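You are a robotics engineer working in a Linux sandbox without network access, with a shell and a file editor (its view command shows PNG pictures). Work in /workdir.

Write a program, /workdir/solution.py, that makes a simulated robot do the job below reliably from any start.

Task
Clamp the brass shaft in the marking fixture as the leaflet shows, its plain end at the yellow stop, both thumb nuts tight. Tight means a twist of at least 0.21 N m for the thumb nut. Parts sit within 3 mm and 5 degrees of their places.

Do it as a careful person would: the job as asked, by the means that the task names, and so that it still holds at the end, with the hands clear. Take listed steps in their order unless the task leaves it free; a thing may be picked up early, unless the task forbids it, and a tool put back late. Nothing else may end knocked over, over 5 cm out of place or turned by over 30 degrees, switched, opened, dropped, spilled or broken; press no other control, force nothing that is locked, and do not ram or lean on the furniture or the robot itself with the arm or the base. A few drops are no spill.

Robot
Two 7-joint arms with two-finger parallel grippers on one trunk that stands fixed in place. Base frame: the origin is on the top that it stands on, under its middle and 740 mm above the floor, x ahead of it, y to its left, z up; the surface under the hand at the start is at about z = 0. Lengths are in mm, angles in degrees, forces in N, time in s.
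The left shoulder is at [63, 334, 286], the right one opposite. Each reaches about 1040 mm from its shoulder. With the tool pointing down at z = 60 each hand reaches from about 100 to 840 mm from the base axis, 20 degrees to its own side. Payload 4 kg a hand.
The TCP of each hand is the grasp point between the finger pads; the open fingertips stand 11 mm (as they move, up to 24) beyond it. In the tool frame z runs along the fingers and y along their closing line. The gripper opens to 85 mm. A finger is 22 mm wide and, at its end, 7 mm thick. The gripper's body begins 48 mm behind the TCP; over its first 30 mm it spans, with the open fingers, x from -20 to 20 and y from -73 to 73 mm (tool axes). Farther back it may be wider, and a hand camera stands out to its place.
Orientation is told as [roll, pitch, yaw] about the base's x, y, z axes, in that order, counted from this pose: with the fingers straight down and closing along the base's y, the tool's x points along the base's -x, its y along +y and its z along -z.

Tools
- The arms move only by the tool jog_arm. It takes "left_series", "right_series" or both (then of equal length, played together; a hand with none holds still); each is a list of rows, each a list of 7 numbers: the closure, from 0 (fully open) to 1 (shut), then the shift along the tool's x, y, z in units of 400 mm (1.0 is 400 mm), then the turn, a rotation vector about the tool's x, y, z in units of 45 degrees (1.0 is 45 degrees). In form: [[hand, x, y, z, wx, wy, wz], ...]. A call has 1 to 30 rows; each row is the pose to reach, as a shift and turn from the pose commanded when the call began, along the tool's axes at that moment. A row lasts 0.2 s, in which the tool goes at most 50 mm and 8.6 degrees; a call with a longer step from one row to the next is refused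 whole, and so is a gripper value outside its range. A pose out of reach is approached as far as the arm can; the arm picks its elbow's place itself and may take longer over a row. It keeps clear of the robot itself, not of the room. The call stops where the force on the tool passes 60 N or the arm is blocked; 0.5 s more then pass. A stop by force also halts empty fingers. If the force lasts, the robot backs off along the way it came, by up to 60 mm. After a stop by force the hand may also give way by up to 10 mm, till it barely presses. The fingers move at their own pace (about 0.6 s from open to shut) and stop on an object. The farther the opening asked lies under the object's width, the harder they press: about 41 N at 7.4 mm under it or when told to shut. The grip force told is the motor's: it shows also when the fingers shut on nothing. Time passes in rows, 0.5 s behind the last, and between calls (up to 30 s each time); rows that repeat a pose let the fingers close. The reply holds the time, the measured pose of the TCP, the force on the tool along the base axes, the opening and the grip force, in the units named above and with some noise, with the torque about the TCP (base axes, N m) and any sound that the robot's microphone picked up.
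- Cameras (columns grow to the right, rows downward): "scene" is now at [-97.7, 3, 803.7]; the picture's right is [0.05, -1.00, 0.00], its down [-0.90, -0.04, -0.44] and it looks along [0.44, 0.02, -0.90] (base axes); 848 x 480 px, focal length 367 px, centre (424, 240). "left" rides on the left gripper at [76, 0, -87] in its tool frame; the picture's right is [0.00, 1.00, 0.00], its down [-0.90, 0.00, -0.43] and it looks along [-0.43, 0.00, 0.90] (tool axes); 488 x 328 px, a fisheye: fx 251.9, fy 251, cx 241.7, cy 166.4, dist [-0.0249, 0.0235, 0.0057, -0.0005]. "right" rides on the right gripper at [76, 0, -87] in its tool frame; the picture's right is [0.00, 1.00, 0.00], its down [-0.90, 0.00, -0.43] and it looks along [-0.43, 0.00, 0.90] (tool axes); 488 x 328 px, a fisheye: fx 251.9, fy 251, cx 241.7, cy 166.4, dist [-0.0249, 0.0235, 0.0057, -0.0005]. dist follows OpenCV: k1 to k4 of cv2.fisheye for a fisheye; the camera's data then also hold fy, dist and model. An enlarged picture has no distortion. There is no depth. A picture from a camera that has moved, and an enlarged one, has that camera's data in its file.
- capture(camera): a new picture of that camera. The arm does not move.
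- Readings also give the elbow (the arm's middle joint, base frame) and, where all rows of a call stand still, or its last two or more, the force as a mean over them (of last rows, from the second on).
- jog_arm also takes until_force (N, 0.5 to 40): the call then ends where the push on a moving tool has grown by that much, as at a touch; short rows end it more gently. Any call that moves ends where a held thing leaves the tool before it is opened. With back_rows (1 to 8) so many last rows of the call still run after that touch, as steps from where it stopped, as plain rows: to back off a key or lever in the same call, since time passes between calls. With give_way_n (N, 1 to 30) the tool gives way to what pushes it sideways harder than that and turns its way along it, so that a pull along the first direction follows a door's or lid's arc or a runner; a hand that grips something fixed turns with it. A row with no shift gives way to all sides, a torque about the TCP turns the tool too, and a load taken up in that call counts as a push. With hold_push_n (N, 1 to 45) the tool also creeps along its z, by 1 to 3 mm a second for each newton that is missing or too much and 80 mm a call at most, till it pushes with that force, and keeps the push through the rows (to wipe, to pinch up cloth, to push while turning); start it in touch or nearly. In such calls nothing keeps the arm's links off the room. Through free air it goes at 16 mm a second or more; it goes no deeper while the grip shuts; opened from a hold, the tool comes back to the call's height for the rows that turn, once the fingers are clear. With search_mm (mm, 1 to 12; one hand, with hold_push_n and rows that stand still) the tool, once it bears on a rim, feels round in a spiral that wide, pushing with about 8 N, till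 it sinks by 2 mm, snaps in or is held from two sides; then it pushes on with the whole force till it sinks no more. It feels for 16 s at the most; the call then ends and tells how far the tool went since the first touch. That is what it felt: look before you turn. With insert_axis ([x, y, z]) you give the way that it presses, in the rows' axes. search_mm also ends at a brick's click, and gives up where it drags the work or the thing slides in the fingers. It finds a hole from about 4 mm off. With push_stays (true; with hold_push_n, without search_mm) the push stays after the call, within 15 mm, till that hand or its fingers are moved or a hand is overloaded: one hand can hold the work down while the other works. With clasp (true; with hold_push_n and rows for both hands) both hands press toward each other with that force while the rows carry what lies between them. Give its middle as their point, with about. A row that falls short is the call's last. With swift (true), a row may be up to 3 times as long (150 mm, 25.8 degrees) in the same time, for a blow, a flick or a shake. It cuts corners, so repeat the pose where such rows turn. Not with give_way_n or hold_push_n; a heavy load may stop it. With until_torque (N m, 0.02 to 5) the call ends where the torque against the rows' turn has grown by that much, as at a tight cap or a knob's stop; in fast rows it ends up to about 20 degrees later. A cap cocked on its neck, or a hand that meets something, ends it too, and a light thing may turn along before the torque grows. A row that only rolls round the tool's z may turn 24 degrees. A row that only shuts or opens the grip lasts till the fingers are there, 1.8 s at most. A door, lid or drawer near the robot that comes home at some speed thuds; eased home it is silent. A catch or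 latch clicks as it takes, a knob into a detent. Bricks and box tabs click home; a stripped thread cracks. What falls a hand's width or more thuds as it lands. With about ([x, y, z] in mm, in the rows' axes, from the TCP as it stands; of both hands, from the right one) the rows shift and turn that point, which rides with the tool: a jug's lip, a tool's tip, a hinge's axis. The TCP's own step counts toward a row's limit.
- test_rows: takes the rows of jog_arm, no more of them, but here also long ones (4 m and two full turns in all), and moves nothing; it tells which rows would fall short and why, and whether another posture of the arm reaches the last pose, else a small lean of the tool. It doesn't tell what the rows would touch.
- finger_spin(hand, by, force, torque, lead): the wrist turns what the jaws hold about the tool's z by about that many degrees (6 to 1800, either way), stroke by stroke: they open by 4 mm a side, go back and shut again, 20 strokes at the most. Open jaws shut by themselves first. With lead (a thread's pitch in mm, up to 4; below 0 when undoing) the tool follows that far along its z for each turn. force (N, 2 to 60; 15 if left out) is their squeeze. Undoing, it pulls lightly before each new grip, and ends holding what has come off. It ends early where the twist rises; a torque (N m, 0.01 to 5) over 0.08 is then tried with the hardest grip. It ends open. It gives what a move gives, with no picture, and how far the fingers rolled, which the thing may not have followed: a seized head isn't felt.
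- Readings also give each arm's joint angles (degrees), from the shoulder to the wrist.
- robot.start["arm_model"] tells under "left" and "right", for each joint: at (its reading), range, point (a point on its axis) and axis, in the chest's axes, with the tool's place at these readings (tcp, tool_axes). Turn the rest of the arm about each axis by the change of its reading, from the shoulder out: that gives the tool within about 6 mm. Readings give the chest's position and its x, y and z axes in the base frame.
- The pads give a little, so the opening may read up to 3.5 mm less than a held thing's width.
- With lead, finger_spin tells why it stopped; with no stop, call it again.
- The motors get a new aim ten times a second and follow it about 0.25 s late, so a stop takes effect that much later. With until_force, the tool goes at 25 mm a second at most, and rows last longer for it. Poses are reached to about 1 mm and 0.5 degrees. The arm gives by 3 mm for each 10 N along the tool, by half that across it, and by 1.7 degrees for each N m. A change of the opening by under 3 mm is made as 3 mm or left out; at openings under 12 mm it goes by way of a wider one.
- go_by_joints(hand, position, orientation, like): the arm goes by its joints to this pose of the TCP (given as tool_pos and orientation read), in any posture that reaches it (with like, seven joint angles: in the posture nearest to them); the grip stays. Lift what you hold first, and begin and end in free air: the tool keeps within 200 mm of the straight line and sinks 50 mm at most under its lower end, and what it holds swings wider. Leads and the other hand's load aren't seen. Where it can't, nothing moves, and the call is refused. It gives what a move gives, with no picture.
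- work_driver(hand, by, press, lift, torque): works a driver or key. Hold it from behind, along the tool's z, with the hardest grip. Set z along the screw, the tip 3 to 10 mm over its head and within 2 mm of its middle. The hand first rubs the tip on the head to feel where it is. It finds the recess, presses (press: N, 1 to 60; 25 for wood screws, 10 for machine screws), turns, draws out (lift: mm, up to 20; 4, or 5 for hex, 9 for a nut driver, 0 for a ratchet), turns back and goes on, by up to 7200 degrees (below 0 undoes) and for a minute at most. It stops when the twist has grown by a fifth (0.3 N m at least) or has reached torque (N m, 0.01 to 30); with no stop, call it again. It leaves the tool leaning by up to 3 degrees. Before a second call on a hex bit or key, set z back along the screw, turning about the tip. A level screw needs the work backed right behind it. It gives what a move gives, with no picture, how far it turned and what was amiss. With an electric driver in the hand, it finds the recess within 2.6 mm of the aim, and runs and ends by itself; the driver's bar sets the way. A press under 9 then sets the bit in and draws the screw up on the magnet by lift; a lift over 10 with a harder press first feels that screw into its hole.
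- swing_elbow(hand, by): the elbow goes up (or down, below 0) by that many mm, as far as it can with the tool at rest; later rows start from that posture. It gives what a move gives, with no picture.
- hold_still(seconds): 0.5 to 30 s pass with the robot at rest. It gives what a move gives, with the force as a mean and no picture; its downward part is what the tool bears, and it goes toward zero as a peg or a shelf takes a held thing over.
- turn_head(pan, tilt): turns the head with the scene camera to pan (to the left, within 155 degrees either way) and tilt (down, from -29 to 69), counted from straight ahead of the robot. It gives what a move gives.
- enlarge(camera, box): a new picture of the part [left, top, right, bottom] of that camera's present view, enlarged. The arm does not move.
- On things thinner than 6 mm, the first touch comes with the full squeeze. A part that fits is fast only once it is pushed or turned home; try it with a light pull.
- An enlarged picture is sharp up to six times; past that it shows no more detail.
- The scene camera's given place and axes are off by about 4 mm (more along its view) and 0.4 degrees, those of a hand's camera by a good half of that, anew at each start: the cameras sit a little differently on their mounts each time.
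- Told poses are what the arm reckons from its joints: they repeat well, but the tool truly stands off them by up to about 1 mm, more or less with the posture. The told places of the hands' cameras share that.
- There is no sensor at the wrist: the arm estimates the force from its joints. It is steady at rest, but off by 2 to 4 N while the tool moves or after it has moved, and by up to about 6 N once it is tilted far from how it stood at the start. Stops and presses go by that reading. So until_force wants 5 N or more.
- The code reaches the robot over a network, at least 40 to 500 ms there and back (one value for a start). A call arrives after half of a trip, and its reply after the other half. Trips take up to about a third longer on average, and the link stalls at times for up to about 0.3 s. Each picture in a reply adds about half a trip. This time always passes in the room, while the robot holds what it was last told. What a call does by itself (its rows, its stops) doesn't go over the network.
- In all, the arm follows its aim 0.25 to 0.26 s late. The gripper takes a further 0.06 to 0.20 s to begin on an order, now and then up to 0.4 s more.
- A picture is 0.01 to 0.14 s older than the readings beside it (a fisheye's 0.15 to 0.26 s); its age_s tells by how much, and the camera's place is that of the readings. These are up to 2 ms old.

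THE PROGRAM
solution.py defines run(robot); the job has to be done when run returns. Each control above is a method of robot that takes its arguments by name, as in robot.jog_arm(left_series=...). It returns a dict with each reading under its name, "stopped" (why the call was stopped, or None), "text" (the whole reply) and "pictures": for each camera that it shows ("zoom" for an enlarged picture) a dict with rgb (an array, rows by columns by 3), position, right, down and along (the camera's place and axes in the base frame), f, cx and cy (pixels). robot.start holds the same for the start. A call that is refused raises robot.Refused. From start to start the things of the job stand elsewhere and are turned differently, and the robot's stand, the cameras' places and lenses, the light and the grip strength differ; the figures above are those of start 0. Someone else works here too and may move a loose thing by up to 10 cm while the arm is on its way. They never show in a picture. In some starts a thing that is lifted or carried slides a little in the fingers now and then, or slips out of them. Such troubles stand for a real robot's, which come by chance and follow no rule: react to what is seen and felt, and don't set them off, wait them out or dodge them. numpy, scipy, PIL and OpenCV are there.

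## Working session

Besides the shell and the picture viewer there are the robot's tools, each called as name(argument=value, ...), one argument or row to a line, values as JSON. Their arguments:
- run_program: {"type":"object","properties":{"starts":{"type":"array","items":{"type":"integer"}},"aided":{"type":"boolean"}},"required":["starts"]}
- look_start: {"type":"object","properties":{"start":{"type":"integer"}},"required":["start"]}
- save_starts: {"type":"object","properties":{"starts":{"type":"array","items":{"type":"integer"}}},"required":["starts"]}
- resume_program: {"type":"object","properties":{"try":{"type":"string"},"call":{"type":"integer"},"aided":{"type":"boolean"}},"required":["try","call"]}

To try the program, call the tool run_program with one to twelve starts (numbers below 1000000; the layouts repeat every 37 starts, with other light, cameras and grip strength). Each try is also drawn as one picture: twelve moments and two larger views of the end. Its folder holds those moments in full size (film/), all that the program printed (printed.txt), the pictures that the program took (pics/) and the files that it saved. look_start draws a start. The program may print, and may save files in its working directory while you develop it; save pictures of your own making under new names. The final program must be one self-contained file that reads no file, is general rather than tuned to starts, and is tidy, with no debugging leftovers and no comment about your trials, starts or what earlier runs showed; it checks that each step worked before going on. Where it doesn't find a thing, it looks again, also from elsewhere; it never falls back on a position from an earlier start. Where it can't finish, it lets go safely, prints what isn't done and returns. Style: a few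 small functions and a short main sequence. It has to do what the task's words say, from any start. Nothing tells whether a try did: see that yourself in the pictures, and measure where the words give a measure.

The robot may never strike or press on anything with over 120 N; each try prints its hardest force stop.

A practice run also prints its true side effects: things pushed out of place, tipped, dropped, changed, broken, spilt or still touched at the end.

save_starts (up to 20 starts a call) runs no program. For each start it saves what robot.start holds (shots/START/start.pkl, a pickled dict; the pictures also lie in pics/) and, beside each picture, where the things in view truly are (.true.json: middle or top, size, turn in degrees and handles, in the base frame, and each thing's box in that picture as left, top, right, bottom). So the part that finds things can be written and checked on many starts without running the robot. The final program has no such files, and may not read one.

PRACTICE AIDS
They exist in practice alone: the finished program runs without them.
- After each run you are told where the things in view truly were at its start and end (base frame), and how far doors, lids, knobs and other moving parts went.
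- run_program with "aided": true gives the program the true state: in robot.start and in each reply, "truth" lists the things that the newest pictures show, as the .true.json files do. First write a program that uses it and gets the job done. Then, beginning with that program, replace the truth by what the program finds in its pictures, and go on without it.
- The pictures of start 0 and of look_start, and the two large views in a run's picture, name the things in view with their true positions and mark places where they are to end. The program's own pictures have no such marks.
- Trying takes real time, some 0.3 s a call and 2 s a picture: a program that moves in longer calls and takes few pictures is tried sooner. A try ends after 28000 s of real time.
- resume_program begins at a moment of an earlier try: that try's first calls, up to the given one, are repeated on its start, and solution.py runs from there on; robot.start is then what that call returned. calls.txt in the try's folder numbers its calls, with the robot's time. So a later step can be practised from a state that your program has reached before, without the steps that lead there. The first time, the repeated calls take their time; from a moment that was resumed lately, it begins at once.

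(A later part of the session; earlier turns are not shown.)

```bash
cd /workdir; ls; wc -l src/*.py; cat src/d_things.py
```

```text
__pycache__
dev
old
pics
runs
shots
solution.py
src
start0
   75 src/a_geom.py
  109 src/b_shape.py
  212 src/c_view.py
  218 src/d_things.py
   67 src/e_hand.py
  195 src/f_arm.py
  164 src/g_bench.py
  215 src/h_plan.py
  111 src/i_look.py
  157 src/j_work.py
   35 src/z_main.py
 1558 total
# ---------------------------------------------------------------- the things of the job

def slab(x, y, low, high):
    return [(x[0], low), (x[1], low), (x[1], high), (x[0], high)], y


def pinned(shape, *xs):
    shape.foot = -0.2
    for x in xs:
        shape.rod([x, 0, -10], [x, 0, 0], 4, (1, None))
        shape.pins += [[x, 0, -depth] for depth in range(2, 10)]
    return shape


def bored(shape, height, radius):
    return shape.hole([0, 0, height], Z, radius).hole([0, 0, 0], -Z, radius)


def plate_shape():
    shape = Shape().prism(*slab((-62.5, 62.5), (-100, 100), -14, 0)).prism(*slab((-62.5, 62.5), (-116.5, 116.5), -18, -14))
    for x, y in itertools.product((-37.5, -12.5, 12.5, 37.5), range(-75, 76, 25)):
        if (x, abs(y)) != (12.5, 50):
            shape.hole([x, y, 0], Z, 4.25)
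    for x, y in itertools.product((-45, 45), (-108.5, 108.5)):
        shape.hole([x, y, -13], Z, 4.7)
    return shape.rod([4.5, -50, 0], [4.5, -50, 77], 4, (None, 1)).rod([4.5, 50, 0], [4.5, 50, 77], 4, (None, 1))


def add_trays(shape):
    shape.prism(*slab((-62.5, 68.5), (156.5, 333.5), -18, -2)).prism(*slab((-75, 55), (-367, -152), -18, -12))
    for y in (-176, -232, -288, -344):
        shape.rod([-50, y, -12], [-50, y, -2.5], 7).rod([-50, y, -2.5], [-50, y, 10], 3.7)
    for y in (-217, -307):
        shape.prism([(5, -12), (35, -12), (35, -1), (20, -12 + 0.1), (5, -1)], (y - 5, y + 5), 0.5, [(0, 3, 4), (1, 2, 3)])
    return shape


PLATE, TRAYS, BOTH = plate_shape(), add_trays(Shape(5)), add_trays(plate_shape())       # from the middle of the plate's top
PLATE_HEIGHT = 18
FLOORS = np.array([(c.min(axis=0), c.max(axis=0)) for c in PLATE.corners[:2] + TRAYS.corners[:2]])
LEAFLET = Shape(10).prism([(0, 0), (193, 0), (96, 265)], (-210, 210))     # from the middle of its front foot


class Kind:
    """A sort of part.

    rests: how it can lie, each a tilt and the span of turns about the vertical that look different;
    faces: where it can be gripped, each a closing axis, a width and the corners of the patch that the pads touch;
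    alike: the turn about its own z after which it is the same again (0 if it is round);
    seats: its poses on the plate; offset: from a seat to where the hand is to bring it;
    entry: how far it sinks from the first touch to there; flips: turns after which its body looks much the same.
    """

    def __init__(self, name, colour, shape, rests, faces, alike, seats, entry, offset=0 * Z, flips=()):
        self.name, self.colour, self.shape, self.faces = name, colour, shape, faces
        self.alike, self.seats, self.entry, self.offset = alike, seats, entry, offset
        body = shape.middle * [1, 1, 0] + Z * shape.pieces[..., 2].max() / 2
        self.flips = [pose(body, turn) @ pose(-body) for turn in (0 * Z, *flips)]
        self.rests, self.poses, shape.paint = [], [], colour if colour in PAINTS else None
        for tilt, span in rests:
            T = pose(turn=tilt) @ pose(-shape.middle)
            self.rests.append(raised(T, -apply(T, shape.pieces)[..., 2].min()))
            self.poses += [pose(turn=Z * a) @ self.rests[-1] for a in np.arange(0, span, 200 / shape.size)]

    def levelled(self, T, leeway):
        """The pose, set level about the part's middle if it nearly is; small parts may be off by more."""
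        ups = [s * axis for axis in T[:3, :3].T for s in (1, -1)] if self.alike else [
            T[:3, 2], -T[:3, 2], unit(Z - T[:3, 2] * T[2, 2])]
        up, middle = max(ups, key=lambda way: way[2]), apply(T, self.shape.middle)
        tilt = angle(up, Z)
        return pose(middle, unit(np.cross(up, Z)) * tilt) @ pose(-middle) @ T if tilt < leeway / self.shape.size ** 1.1 else T

    def tilt(self, T):
        """By how much the part must be tipped to stand as in its seat."""
        return abs(angle(T[:3, 2], Z) - angle(self.seats[0][:3, 2], Z))

    def misfit(self, T, seat):
        """How far the pose is from the seat, in shares of what is allowed (3 mm, 5 degrees)."""
        turn = turns(self.twins(T), seat).min() if self.alike else angle(T[:3, 2], seat[:3, 2])
        return max(dist(apply(T, self.shape.middle), apply(seat, self.shape.middle)) / 3, turn / 5)

    def twins(self, T):
        """The poses that can't be told from this one; of a round part, some with a level y axis."""
        if not self.alike:
            T = frame(T[:3, 3], np.cross(Z, T[:3, 2]) if abs(T[2, 2]) < 0.9999 else Y, T[:3, 2])
        return np.array([T @ pose(turn=Z * a) for a in range(0, 360, self.alike or 15)])


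def pair(x, z):
    return [pose([x, y, z]) for y in (-50, 50)]


UP, OVER, SIDE, END = (0, 0, 0), (180, 0, 0), (90, 0, 0), (0, 90, 0)
BLOCK_RESTS = [(UP, 180), (SIDE, 360), (END, 360), (OVER, 180)]
VEE_OUTLINE = [(-20, 0), (20, 0), (20, 30.5), (16, 30.5), (0, 14.5), (-16, 30.5), (-20, 30.5)]

STOP = Kind("end stop", "yellow", pinned(Shape().prism(*slab((-20, 20), (-10, 10), 0, 40.5), 1.0), -12.5, 12.5), BLOCK_RESTS,
            [(X, 40, (0, -9, 1), (0, 9, 39.5)), (Y, 20, (-19, 0, 1), (19, 0, 39.5))], 180, [pose([-25, -75, 0])], 10,
            flips=[90 * Y, 180 * Y, 270 * Y])
VEE = Kind("vee block", "blue", pinned(Shape().prism(VEE_OUTLINE, (-10, 10), 0.7, [(0, 1, 2, 3, 4), (0, 1, 4, 5, 6)]), -12.5, 12.5),
           BLOCK_RESTS, [(X, 40, (0, -9.5, 1), (0, 9.5, 30)), (Y, 20, (-19, 0, 1), (19, 0, 17))], 180, pair(-25, 0), 10,
           flips=[180 * X])
POST = Kind("heel post", "black", pinned(Shape(1.5).rod([0, 0, 0], [0, 0, 43.5], 9, (1, 1)), 0), [(UP, 1), (SIDE, 360), (OVER, 1)],
            [(Y, 18, (0, 0, 1), (0, 0, 42.5))], 0, pair(37.5, 0), 10, flips=[180 * X])
SHAFT = Kind("shaft", "yellow", Shape().rod([0, 0, 0], [0, 0, 127], 11.85, (1, 1)).rod([0, 0, 127], [0, 0, 147], 7.3, (None, 1)),
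             [(SIDE, 360)], [(Y, 24, (0, 0, 58), (0, 0, 78))], 0, [pose([-25, -65.7, 31.5], -90 * X)], 21, offset=5.2 * Y)
STRAP = Kind("strap", "red", bored(Shape().prism([(-38, 0), (43, 0), (43, 15), (-20, 15), (-38, 6)], (-11, 11)), 15, 5),
             [(UP, 360), (SIDE, 360), ((-90, 0, 0), 360), (OVER, 360)],
             [(Y, 22, (-20, 0, 0.5), (30, 0, 14.5)), (Z, 15, (-20, -10.5, 7.5), (30, 10.5, 7.5))], 360, pair(4.5, 43.5), 33.5,
             flips=180 * np.eye(3))
WASHER = Kind("washer", "grey", bored(Shape(1.2).rod([0, 0, 0], [0, 0, 5], 11, (0.3, 0.3)), 5, 4.9), [(UP, 1), ((25, 0, 0), 360)],
              [(Y, 22, (0, 0, 0.3), (0, 0, 4.7))], 0, pair(4.5, 58.5), 13.5, offset=5 * Z)
NUT = Kind("thumb nut", "black", bored(Shape(1.2, 3.9).rod([0, 0, 4], [0, 0, 15], 14.3, (1, 1)).rod([0, 0, 0], [0, 0, 4], 9, (0.3, None)), 15, 5),
           [(UP, 1), (SIDE, 360), (OVER, 1), ((25, 0, 0), 360)], [(Y, 27, (0, 0, 4.5), (0, 0, 14.5))], 0, pair(4.5, 63.5), 13.5, flips=[180 * X])
KINDS = [STOP, VEE, POST, SHAFT, STRAP, WASHER, NUT]        # in the leaflet's order


# ---------------------------------------------------------------- finding things

SURE, LIKELY = 0.6, 0.38      # scores


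def outline_scores(view, shape, T, anchor, spots):
    """How well the shape's outline would lie on edges with its anchor moved to each of these pixels."""
    _, u, normals, weights = (a[::max(1, len(a) // 70)] for a in view.expect(shape, T, anywhere=True))
    return view.edges_at(u - view.project(anchor), normals, spots) @ np.float32(weights / weights.sum())


def spots_of(view, colour, half, gap):
    """Pixels, about a gap apart, round which a square of this half width (mm) mostly has the colour."""
    grain = view.T[2, 3] / view.f
    stride, side = max(1, round(gap / grain)), 2 * round(half / grain) + 1
    maybe, sure = (cv2.blur(f(view.colours[colour]), (side, side))[::stride, ::stride] for f in (np.ceil, np.floor))
    return np.argwhere((maybe > 0.5) & (sure > 0.1))[:, ::-1] * stride


def find_plate(view):
    """The plate's pose; the trays beside it tell its two ends apart."""
    spots = spots_of(view, "grey", 50, 2)
    guesses = []
    for turn in range(-90, 90, 2):
        T = pose([*view.on_level(np.median(spots, axis=0), PLATE_HEIGHT)], Z * turn)
        scores = outline_scores(view, PLATE, T, T[:3, 3], spots)
        guesses.append((scores.max(), turn, *view.on_level(spots[scores.argmax()], PLATE_HEIGHT)))
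    fits = [fit([view], PLATE, pose(at, Z * (turn + half)), [10, 10, 0.1, 0.1, 0.1, 5], (6, 4, 3, 2, 1))
            for _, turn, *at in sorted(guesses)[-4:] for half in (0, 180)]
    return max(fits, key=lambda T: agreement(view, BOTH, T))


def find_mat(view):
    """The corners of the green mat."""
    green = cv2.morphologyEx(view.colours["green"].astype(np.uint8), cv2.MORPH_OPEN, np.ones((41, 41)))
    return view.on_level(cv2.convexHull(cv2.findNonZero(green))[:, 0], 0)[:, :2]


def on_mat(mat, places, margin=0.0):
    planes = ConvexHull(mat).equations
    return (places[..., :2] @ planes[:, :2].T + planes[:, 2] < -margin).all(axis=-1)


def find_leaflet(view, plate, mat):
    """The pose of the leaflet that stands behind the plate, from the two corners of its foot."""
    paper = cv2.morphologyEx(np.uint8(view.colours["grey"] > 0), cv2.MORPH_OPEN, np.ones((7, 7)))
    places = view.on_level(np.argwhere(paper[::2, ::2])[:, ::-1] * 2, 0)
    places = places[on_mat(mat, places, 10) & view.shows(places)]
    x, y, _ = apply(inv(plate), places).T
    left, right = (places[np.argmax(np.where((x > 110) & (np.abs(y) < 420), side * y - 1.5 * x, -1e6))] for side in (1, -1))
    return fit([view], LEAFLET, frame((left + right) / 2, left - right, Z), [10, 10, 0.1, 0.1, 0.1, 3], (10, 6, 4, 2))


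def search(view, kind, ground, wanted):
    """Poses, with their scores, at which the picture shows parts of this kind; wanted picks the places to search."""
    spots = spots_of(view, kind.colour, 7, 1.5)
    spots = spots[wanted(view.on_level(spots, 15))]
    spots = spots[view.shows(view.on_level(spots, 22))]
    if not len(spots):
        return []
    places = view.on_level(spots, 15)
    scores = np.zeros((len(kind.poses), len(spots)), np.float32)

    def put(rest, spot):
        height = apply(rest, kind.shape.middle)[2]
        level = ground(view.on_level(spot, height + 8))
        return pose(view.on_level(spot, level + height) - Z * height) @ rest
    cells = np.unique((places[:, :2] - places[:, :2].min(axis=0)) // (view.T[2, 3] / 7), axis=0, return_inverse=True)[1].ravel()
    for cell, (i, rest) in itertools.product(np.unique(cells), enumerate(kind.poses)):
        T = put(rest, spots[cells == cell].mean(axis=0))
        scores[i, cells == cell] = outline_scores(view, kind.shape, T, apply(T, kind.shape.middle), spots[cells == cell])
    found = []
    while len(found) < 10 and scores.max() > 0.3 and sum(score > SURE for score, _ in found) <= len(kind.seats):
        away = dist(places, places[scores.max(axis=0).argmax()])
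        near = np.where(away < 0.7 * kind.shape.size, scores, 0)
        tried = []
        for i in np.argsort(-near.max(axis=1)):
            alike = [j for j in tried if kind.poses[i][2, :3] @ kind.poses[j][2, :3] > 0.999]
            if len(alike) < 2 and all(abs(turn_of(kind.poses[i] @ inv(kind.poses[j]))[2]) > 40 for j in alike):
                tried.append(i)
        fits = [fit([view], kind.shape, put(kind.poses[i], spots[near[i].argmax()]), [5, 5, 5, 4, 4, 10], (4, 3, 3, 2, 2, 1, 1))
                for i in tried if near[i].max() > 0.7 * near.max()]
        T = max(fits, key=lambda T: belief(view, kind, T))
        fits = [T] + [fit([view], kind.shape, T, [12, 12, 12, 4, 4, 10], (2, 2, 1, 1))] * (view.T[2, 3] < 350)       # it may lie on another
        found.append(max(((belief(view, kind, T), T) for T in fits), key=lambda f: f[0]))
        scores[:, away < max(13, 0.7 * kind.shape.size)] = 0
    return found


def belief(view, kind, T):
    """How well the picture bears out a part at this pose; what is mostly out of sight or lies oddly counts for less."""
    edges, share = agreement(view, kind.shape, T), view.share(kind.shape, T)
    maybe, sure, beyond = view.filling(kind.shape, T, kind.colour)
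    credit = max(0, edges - 0.55)       # a clear outline makes up for colours that are lost in the gloss
    filled = min(1, (maybe + credit / 2) / 0.85) ** 2 * min(1, (sure + credit) / 0.25)
    score = edges * filled if kind is WASHER else (0.3 + 0.7 * edges) * filled * (1 - beyond)
    if kind.shape.pins:     # they tell which way up it is, and can't be sunk in the mat
        score *= 1 + 0.15 * view.steel(kind.shape, T) - np.clip(-0.03 * (apply(T, kind.shape.pieces)[..., 2].min() + 4), 0, 0.15)
    return score * min(1, share / 0.6) * (1 if T[2, 2] > 0.98 or kind is SHAFT else 0.94)
```

```bash
cd /workdir; cat src/a_geom.py src/b_shape.py src/c_view.py
```

```text
import collections
import contextlib
import functools
import itertools

import cv2
import numpy as np
from scipy.optimize import least_squares
from scipy.spatial import ConvexHull
from scipy.spatial.transform import Rotation

# ---------------------------------------------------------------- poses (4 x 4; mm, degrees)

X, Y, Z = np.eye(3)


def unit(v):
    return v / (np.linalg.norm(v, axis=-1, keepdims=True) + 1e-12)


def pose(at=(0, 0, 0), turn=(0, 0, 0)):
    """The pose with this origin and this rotation vector."""
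    T = np.eye(4)
    T[:3, :3] = cv2.Rodrigues(np.radians(np.asarray(turn, float)))[0]
    T[:3, 3] = at
    return T


def frame(at, y, z):
    """The pose with this origin and z axis whose y axis is nearest to the given one."""
    z = unit(np.asarray(z, float))
    x = unit(np.cross(y, z))
    T = pose(at)
    T[:3, :3] = np.column_stack([x, np.cross(z, x), z])
    return T


def raised(T, by):
    return pose(Z * by) @ T


def inv(T):
    out = np.eye(4)
    out[:3, :3] = T[:3, :3].T
    out[:3, 3] = -T[:3, 3] @ T[:3, :3]
    return out


def apply(T, points):
    return np.asarray(points, float) @ T[:3, :3].T + T[:3, 3]


def turn_of(T):
    return Rotation.from_matrix(T[:3, :3]).as_rotvec(degrees=True)


def turns(A, B):
    """The angles by which poses are turned against each other."""
    return np.degrees(np.arccos(np.clip((np.sum(A[..., :3, :3] * B[..., :3, :3], axis=(-1, -2)) - 1) / 2, -1, 1)))


def angle(a, b):
    return np.degrees(np.arccos(np.clip(unit(a) @ unit(b), -1, 1)))


def dist(a, b):
    return np.linalg.norm(np.subtract(a, b), axis=-1)


def steps(a, b, gap):
    """Evenly spread values or points between a and b, the ends left out."""
    n = max(1, round(float(np.linalg.norm(np.subtract(b, a))) / gap))
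    return np.linspace(a, b, 2 * n + 1)[1::2]


# ---------------------------------------------------------------- shapes

class Shape:
    """A rigid thing as samples of its edges (to fit it to pictures) and as convex solids.

    Edges under the height foot, those of pins or a collar, show poorly, but they tell which way up it is.
    """

    def __init__(self, gap=2.0, foot=-np.inf):
        self.gap, self.foot, self.solids, self.corners, self.paint, self.pins = gap, foot, [], [], None, []
        self.edges = np.zeros((0, 13))      # middle of the rounding, tangent, both faces' normals, radius

    def edge(self, points, tangent, n1, n2, radius):
        columns = [np.broadcast_to(c, points.shape) for c in (tangent, n1, n2)]
        self.edges = np.vstack([self.edges, np.column_stack([points, *columns, np.full(len(points), radius)])])

    def rounded(self, points, tangent, n1, n2, radius):
        inward = (n1 + n2) / (1 + np.sum(n1 * n2, axis=-1, keepdims=True))
        self.edge(points - radius * inward, tangent, n1, n2, radius)

    def solid(self, corners):
        self.corners.append(np.asarray(corners, float))
        self.solids.append(np.unique(ConvexHull(corners).equations.round(4), axis=0))
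        return self

    def box(self, low, high):
        return self.solid(list(itertools.product(*zip(low, high))))

    def prism(self, outline, ends, radius=0.5, pieces=None):
        """An outline (x, z; counter-clockwise) drawn out between two values of y; pieces are its convex parts."""
        P = np.array([[x, 0, z] for x, z in outline], float)
        tangents = unit(np.roll(P, -1, 0) - P)
        normals = np.cross(Y, tangents)
        for i, p in enumerate(P):
            for side, y in zip((-Y, Y), ends):
                self.rounded(steps(p, P[(i + 1) % len(P)], self.gap) + Y * y, tangents[i], normals[i], side, radius)
            if tangents[i] @ normals[i - 1] < -0.3:
                self.rounded(steps(p + Y * ends[0], p + Y * ends[1], self.gap), Y, normals[i - 1], normals[i], radius)
        for piece in pieces or [range(len(P))]:
            self.solid([P[i] + Y * y for i in piece for y in ends])
        return self

    def circle(self, axis, radius):
        a = steps(0, 2 * np.pi, min(self.gap / radius, 0.5))
        u = unit(np.cross(axis, [0.3, 0.9, 0.1]))
        return np.outer(np.cos(a), u) + np.outer(np.sin(a), np.cross(axis, u))

    def rod(self, a, b, radius, bevel=(0.0, 0.0)):
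        """A cylinder from a to b with chamfered ends; an end whose bevel is None shows no rim."""
        a, b = np.array(a, float), np.array(b, float)
        axis = unit(b - a)
        out = self.circle(axis, radius)
        for end, normal, r in ((a, -axis, bevel[0]), (b, axis, bevel[1])):
            slope = unit(normal + out) if r else out
            if r is not None:
                self.edge(end + (radius - r) * out, np.cross(axis, out), normal, slope, 0)
            if r:
                self.edge(end + radius * out - r * normal, np.cross(axis, out), slope, out, 0)
        for side in (-1, 1):
            self.edge(steps(a, b, self.gap), side * axis, 0, 0, radius)
        out = out[np.linspace(0, len(out), 12, endpoint=False).astype(int)]
        return self.solid(np.vstack([a + radius * out, b + radius * out]))

    def hole(self, at, normal, radius):
        out = self.circle(normal, radius)
        self.edge(np.asarray(at) + radius * out, np.cross(normal, out), normal, normal, 0)
        return self

    def pieces(self):
        """The corners of the solids, in one array."""
        return np.array([np.resize(corners, (24, 3)) for corners in self.corners])

    def middle(self):
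        return (self.pieces.min(axis=(0, 1)) + self.pieces.max(axis=(0, 1))) / 2

    def size(self):
        return dist(self.pieces, self.middle).max()

    def planes(self):
        """The planes that bound the solids, in one array."""
        return np.float32(np.stack([np.resize(planes, (max(map(len, self.solids)), 4)) for planes in self.solids], axis=1))

    def outline(self, eye):
        """Points and tangents of the edges that face the eye, and which of them are silhouette."""
        mid, tangent, n1, n2 = (self.edges[:, i:i + 3] for i in (0, 3, 6, 9))
        radius, sight = self.edges[:, 12:], eye - mid
        f1, f2 = (np.sum(n * sight, axis=1) > 0 for n in (n1, n2))
        limb = ~n1.any(axis=1)
        side = unit(np.cross(tangent, sight))
        side[np.sum(side * (n1 + n2), axis=1) < 0] *= -1
        rim = limb | (f1 != f2)
        points = mid + radius * np.where(rim[:, None], side, unit(n1 + n2))
        keep = limb | f1 | f2
        keep[keep] = ~self.hides(points[keep], eye, 0.7)
        return points[keep], tangent[keep], rim[keep]

    def hides(self, points, eye, inset=0.0):
        """Which of the points lie behind this shape, made smaller by inset, as seen from the eye."""
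        start = self.planes @ np.float32(np.vstack([points.T, np.ones(len(points))])) + np.float32(inset)
        rate = (self.planes @ np.float32([*eye, 1]) + np.float32(inset + 1e-4))[..., None] - start
        t = -start / np.where(rate == 0, np.float32(1e-6), rate)
        enter, leave = np.where(rate < 0, t, 0).max(axis=0), np.where(rate < 0, 1, t).min(axis=0)
        return (np.maximum(enter, 0) < np.minimum(leave, 0.9)).any(axis=0)


# ---------------------------------------------------------------- pictures

MAT = (0.27, 0.36, 0.313)      # the mat's colour in white light
PAINTS = ("red", "yellow", "blue")


class View:
    """An enlarged picture with its camera's pose; things is what is known to stand in the way, robot the arms' share of it."""

    def __init__(self, picture, robot, mount=np.eye(4)):
        self.rgb = np.asarray(picture["rgb"], np.float32) / 255
        self.f, self.centre = picture["f"], np.array([picture["cx"], picture["cy"]]) - 0.5
        self.told = frame(picture["position"], picture["down"], picture["along"])
        self.T, self.robot, self.things = self.told @ mount, robot, robot
        linear = cv2.GaussianBlur(self.rgb ** 2.2, (0, 0), 0.8)
        self.light = cv2.GaussianBlur(linear.mean(axis=2), (0, 0), 2.5) ** 0.8 + 0.015
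        self.gx, self.gy = (cv2.Sobel(linear, -1, *d, scale=1 / 8) for d in ((1, 0), (0, 1)))

    def project(self, points, T=None):
        c = apply(inv(self.T if T is None else T), points)
        return c[..., :2] / np.maximum(c[..., 2:], 1.0) * self.f + self.centre

    def on_level(self, pixels, z):
        """Where the rays through these pixels meet the height z."""
        flat = (np.asarray(pixels, float) - self.centre) / self.f
        rays = flat @ self.T[:3, :2].T + self.T[:3, 2]
        return self.T[:3, 3] + rays * ((z - self.T[2, 3]) / np.minimum(rays[..., 2:], -1e-3))

    def grain(self, point):
        """The size of a pixel at this point."""
        return max((point - self.T[:3, 3]) @ self.T[:3, 2], 30) / self.f

    def shows(self, points, margin=3):
        """Which of the points are in the picture and not behind a known thing."""
        u = self.project(points)
        seen = ((u > margin) & (u < np.array(self.rgb.shape[1::-1]) - margin)).all(axis=1)
        eye, middle = self.T[:3, 3], points.sum(axis=0) / max(1, len(points))
        sight, spread = unit(middle - eye), dist(points, middle).max(initial=0)
        for shape, T in self.things:
            way = apply(T, shape.middle) - eye
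            if way @ way - (way @ sight) ** 2 < (shape.size + spread) ** 2:
                seen[seen] = ~shape.hides(apply(inv(T), points[seen]), apply(inv(T), eye), -0.7)
        return seen

    def share(self, shape, T):
        """The share of the outline of the shape's body that is in sight."""
        points = shape.outline(apply(inv(T), self.T[:3, 3]))[0]
        return self.shows(apply(T, points[points[:, 2] >= shape.foot])).mean()

    def expect(self, shape, T, anywhere=False):
        """The shape's visible edge points, their pixels, the edges' normals there and their weights."""
        points, tangents, rim = shape.outline(apply(inv(T), self.T[:3, 3]))
        seen = np.ones(len(points), bool) if anywhere else self.shows(apply(T, points))
        points, tangents = points[seen], tangents[seen]
        u = self.project(apply(T, points))
        along = unit(self.project(apply(T, points + 0.1 * tangents)) - u)
        return points, u, along[:, ::-1] * [1, -1], np.where(rim[seen], 1.0, 0.5) / max(1, len(rim))

    def colours(self):
        """For each colour's name, which pixels have it (1) and which may have it (0.5)."""
        smooth = cv2.GaussianBlur(self.rgb, (0, 0), 1.0)
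        red, green, blue = cv2.split(smooth)
        mat = (green > 1.15 * red) & (green > blue) & (green > 0.12)
        if mat.mean() > 0.05:
            smooth *= np.float32(MAT) / np.median(smooth[::3, ::3][mat[::3, ::3]], axis=0)
        hue, full, bright = cv2.split(cv2.cvtColor(smooth, cv2.COLOR_RGB2HSV))
        mat = (hue > 90) & (hue < 185) & (full > 0.15)
        black = (bright < np.where(mat, 0.21, 0.45)) & (full * bright < 0.08)
        masks = {"green": mat, "red": ((hue < 20) | (hue > 340)) * (bright > 0.12) * np.select([full > 0.3, full > 0.12], [1, 0.5]),
                 "yellow": (hue > 25) & (hue < 70) & (full > 0.25), "blue": (hue > 200) & (hue < 250) & (full > 0.35),
                 "black": black * np.where(bright < np.where(mat, 0.05, 0.26), 1, 0.5), "grey": ~mat & (full < 0.3) & (bright > 0.17)}
        return {name: np.float32(mask) for name, mask in masks.items()}

    def painted(self):
        """For each paint, which pixels lie on or right beside it."""
        return {name: cv2.dilate(np.ceil(self.colours[name]), disc(2)) for name in PAINTS}

    def filling(self, shape, T, colour):
        """The shares of the shape's silhouette that may have and that has this colour, and of a band round it that has it."""
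        eye, grid = apply(inv(T), self.T[:3, 3]), np.linspace(-1, 1, 41) * (shape.size + 4)
        facing = frame(shape.middle, [0.3, 0.9, 0.1], shape.middle - eye)
        points = apply(facing, np.stack(np.meshgrid(grid, grid, 0), axis=-1).reshape(-1, 3))
        inner, near, band = (shape.hides(2 * points - eye, eye, inset) for inset in (1.0, -1.2, -4.5))
        seen = self.shows(apply(T, points + (eye - points) * shape.size / dist(eye, shape.middle)))
        inside, outside = (self.has(colour, apply(T, points[which & seen])) for which in (inner, band & ~near))
        return [np.sum(which) / (len(which) + 0.1) for which in (inside > 0, inside == 1, outside == 1)]

    def has(self, colour, points):
        return self.colours[colour][tuple(self.project(points).round().astype(int).T[::-1])]

    def steel(self, shape, T):
        """From -1 to 1: how plainly there is steel where the shape's pins would show, and none beside them."""
        eye = apply(inv(T), self.T[:3, 3])
        sight, found = unit(eye - shape.middle), []
        for offsets in ((-2.5, -1.2, 0, 1.2, 2.5), (-7, -6, 6, 7)):
            points = np.vstack([shape.pins + 5 * sight + offset * unit(np.cross(sight, Z)) for offset in offsets])
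            found.append(self.has("grey", apply(T, points[self.shows(apply(T, points)) & ~shape.hides(points, eye)])))
        on, beside = (np.sum(grey == 1) / (len(grey) + 0.1) for grey in found)
        return (on * max(0, 1 - 2 * beside) - 0.8 * (1 - on)) * min(1, len(found[0]) / 25)

    def edge_maps(self):
        """For eight directions, how clear an edge lies at or near each pixel."""
        xx, xy, yy = (np.sum(a * b, axis=2) for a, b in ((self.gx, self.gx), (self.gx, self.gy), (self.gy, self.gy)))
        maps = []
        for a in np.arange(8) * np.pi / 8:
            across = np.abs(xx * np.cos(a) ** 2 + xy * np.sin(2 * a) + yy * np.sin(a) ** 2).astype(np.float32)
            clear = clearness(np.sqrt(across), np.sqrt(np.abs(xx + yy - across)), self.light)
            maps.append((cv2.dilate(clear, disc(max(1, 1.3 * self.f / self.T[2, 3]))) + clear) / 2)
        return np.array(maps)

    def edges_at(self, pixels, normals, shifts=(0, 0)):
        """How clear an edge with each of these normals lies at or near its pixel, for each of the shifts."""
        _, rows, columns = self.edge_maps.shape
        direction = np.round(np.arctan2(normals[:, 1], normals[:, 0]) * 8 / np.pi).astype(int) % 8
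        places = direction * rows * columns + np.round(pixels).astype(int) @ [1, columns]
        return self.edge_maps.take(places + np.dot(shifts, [1, columns])[..., None], mode="clip")

    def match(self, shape, T, reach):
        """For each visible edge point, the picture's edge that lies within reach (pixels) of it, and how clear it is."""
        points, u, normals, weights = self.expect(shape, T)
        if not len(points):
            return points, u, normals, weights, weights
        s = np.arange(-np.ceil(reach) - 1, np.ceil(reach) + 1.1)
        pixels = (u[:, None] + s[:, None] * normals[:, None]).astype(np.float32)
        gx, gy, light = (cv2.remap(g, pixels, None, cv2.INTER_LINEAR, borderMode=cv2.BORDER_REPLICATE)
                         for g in (self.gx, self.gy, self.light))
        nx, ny = normals.astype(np.float32).T[:, :, None, None]
        slope = np.linalg.norm(gx * nx + gy * ny, axis=2)
        clear = clearness(slope, np.linalg.norm(gx * ny - gy * nx, axis=2), light)
        if shape.paint:
            clear *= np.maximum(cv2.remap(self.painted[shape.paint], pixels, None, cv2.INTER_NEAREST), np.where(points[:, 2:] < shape.foot, 1, 0.25))
        peaks = clear[:, 1:-1] * (slope[:, 1:-1] >= slope[:, :-2]) * (slope[:, 1:-1] > slope[:, 2:])
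        k = np.argmax(peaks ** 2 * np.exp(-(s[1:-1] / reach) ** 2), axis=1)
        before, best, after = (slope[np.arange(len(k)), k + i] for i in (0, 1, 2))
        shift = s[k + 1] + np.clip(0.5 * (after - before) / (2 * best - before - after + 1e-9), -0.5, 0.5)
        return points, u + shift[:, None] * normals, normals, weights, peaks[np.arange(len(k)), k]


def clearness(across, along, light):
    """From 0 to 1, how clearly these slopes mark an edge."""
    strength = np.maximum(across - 0.7 * along, 0) / light
    return strength / (strength + 0.04)


def disc(radius):
    return cv2.getStructuringElement(cv2.MORPH_ELLIPSE, (2 * round(radius) + 1,) * 2)


def from_above(pictures, robot, low, high, grain=0.75):
    """Pictures from one place, joined as a camera there would see the table looking straight down."""
    eye = np.array(pictures[0]["position"])
    cy, cx = (high - eye[:2]) / grain
    whole = dict(position=eye, down=-X, along=-Z, f=eye[2] / grain, cx=cx, cy=cy,
                 rgb=np.zeros((*((high - low) / grain).astype(int), 3), np.uint8))

    def lens(p):
        return np.array([[p["f"], 0, p["cx"] - 0.5], [0, p["f"], p["cy"] - 0.5], [0, 0, 1]]) @ frame(eye, p["down"], p["along"])[:3, :3].T
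    for p in pictures:
        cv2.warpPerspective(np.asarray(p["rgb"]), lens(whole) @ np.linalg.inv(lens(p)), whole["rgb"].shape[1::-1], whole["rgb"],
                            cv2.INTER_CUBIC, cv2.BORDER_TRANSPARENT)
    return View(whole, robot)


def fit(views, shape, T, slack, reaches, axes=np.eye(4)):
    """Moves the shape onto the pictures' edges; slack is how far it may be off along and about the axes."""
    moved, spring = np.zeros(6), np.diag(1 / np.square(slack, dtype=float))
    for reach in reaches:
        about = pose(apply(T, shape.middle) - axes[:3, 3]) @ axes
        nudges = [about @ pose(d[:3], d[3:]) @ inv(about) @ T for d in np.eye(6) * 0.1]
        stiff, pull = spring.copy(), -spring @ moved
        for view in views:
            pixels = max(2.0, reach / view.grain(about[:3, 3]))
            points, target, normals, weights, clear = view.match(shape, T, pixels)
            miss, *nudged = (np.sum((target - view.project(apply(N, points))) * normals, axis=1) for N in [T] + nudges)
            J = (miss - np.array(nudged)) / 0.1
            weights = 200 / pixels ** 2 * weights * clear ** 2 / (1 + (2.5 * miss / pixels) ** 2)
            stiff, pull = stiff + (J * weights) @ J.T, pull + (J * weights) @ miss
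        step = np.linalg.solve(stiff, pull)
        T, moved = about @ pose(step[:3], step[3:]) @ inv(about) @ T, moved + step
    return T


def best_fit(view, shape, T, shifts, slack, reaches, axes=np.eye(4)):
    """The best of the fits that begin from T shifted along and about the axes; of like ones, the nearest."""
    about = pose(apply(T, shape.middle) - axes[:3, 3]) @ axes
    fits = [fit([view], shape, about @ pose(s[:3], s[3:]) @ inv(about) @ T, slack, reaches, axes) for s in itertools.product(*shifts)]
    best = max(fits, key=lambda F: agreement(view, shape, F) - dist(F[:3, 3], T[:3, 3]) / 200 - turns(F, T) / 300)
    return fit([view], shape, best, slack, (1, 0.5, 0.5), axes)


def slid(view, shape, T, doubt):
    """The pose, shifted level by up to the doubt to where the outline lies best on edges."""
    points, _, normals, weights = view.expect(shape, T)
    shifts = np.array(list(itertools.product(*[np.linspace(-doubt, doubt, 25)] * 2, [0])))
    return pose(shifts[np.argmax(view.edges_at(view.project(apply(T, points) + shifts[:, None]), normals) @ weights)]) @ T


def agreement(view, shape, T):
    """From 0 to about 1: how well the picture's edges bear out the shape here."""
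    near = max(1.0, 0.5 / view.grain(T[:3, 3]))
    points, target, normals, weights, clear = view.match(shape, T, 2 * near)
    if len(points) < 8:
        return 0.0
    found = clear * np.exp(-(dist(target, view.project(apply(T, points))) / near) ** 2)
    foot = points[:, 2] < shape.foot
    rim = (weights == weights.max()) & ~foot
    hint = 0.6 * (np.minimum(found[foot], 0.6) - 0.16).sum() / max(foot.sum(), 50)
    return (found[rim].sum() + 0.4 * (found[~rim & ~foot] - 0.25).sum()) / max(rim.sum(), 0.4 * np.sum(~foot), 8) + hint
```

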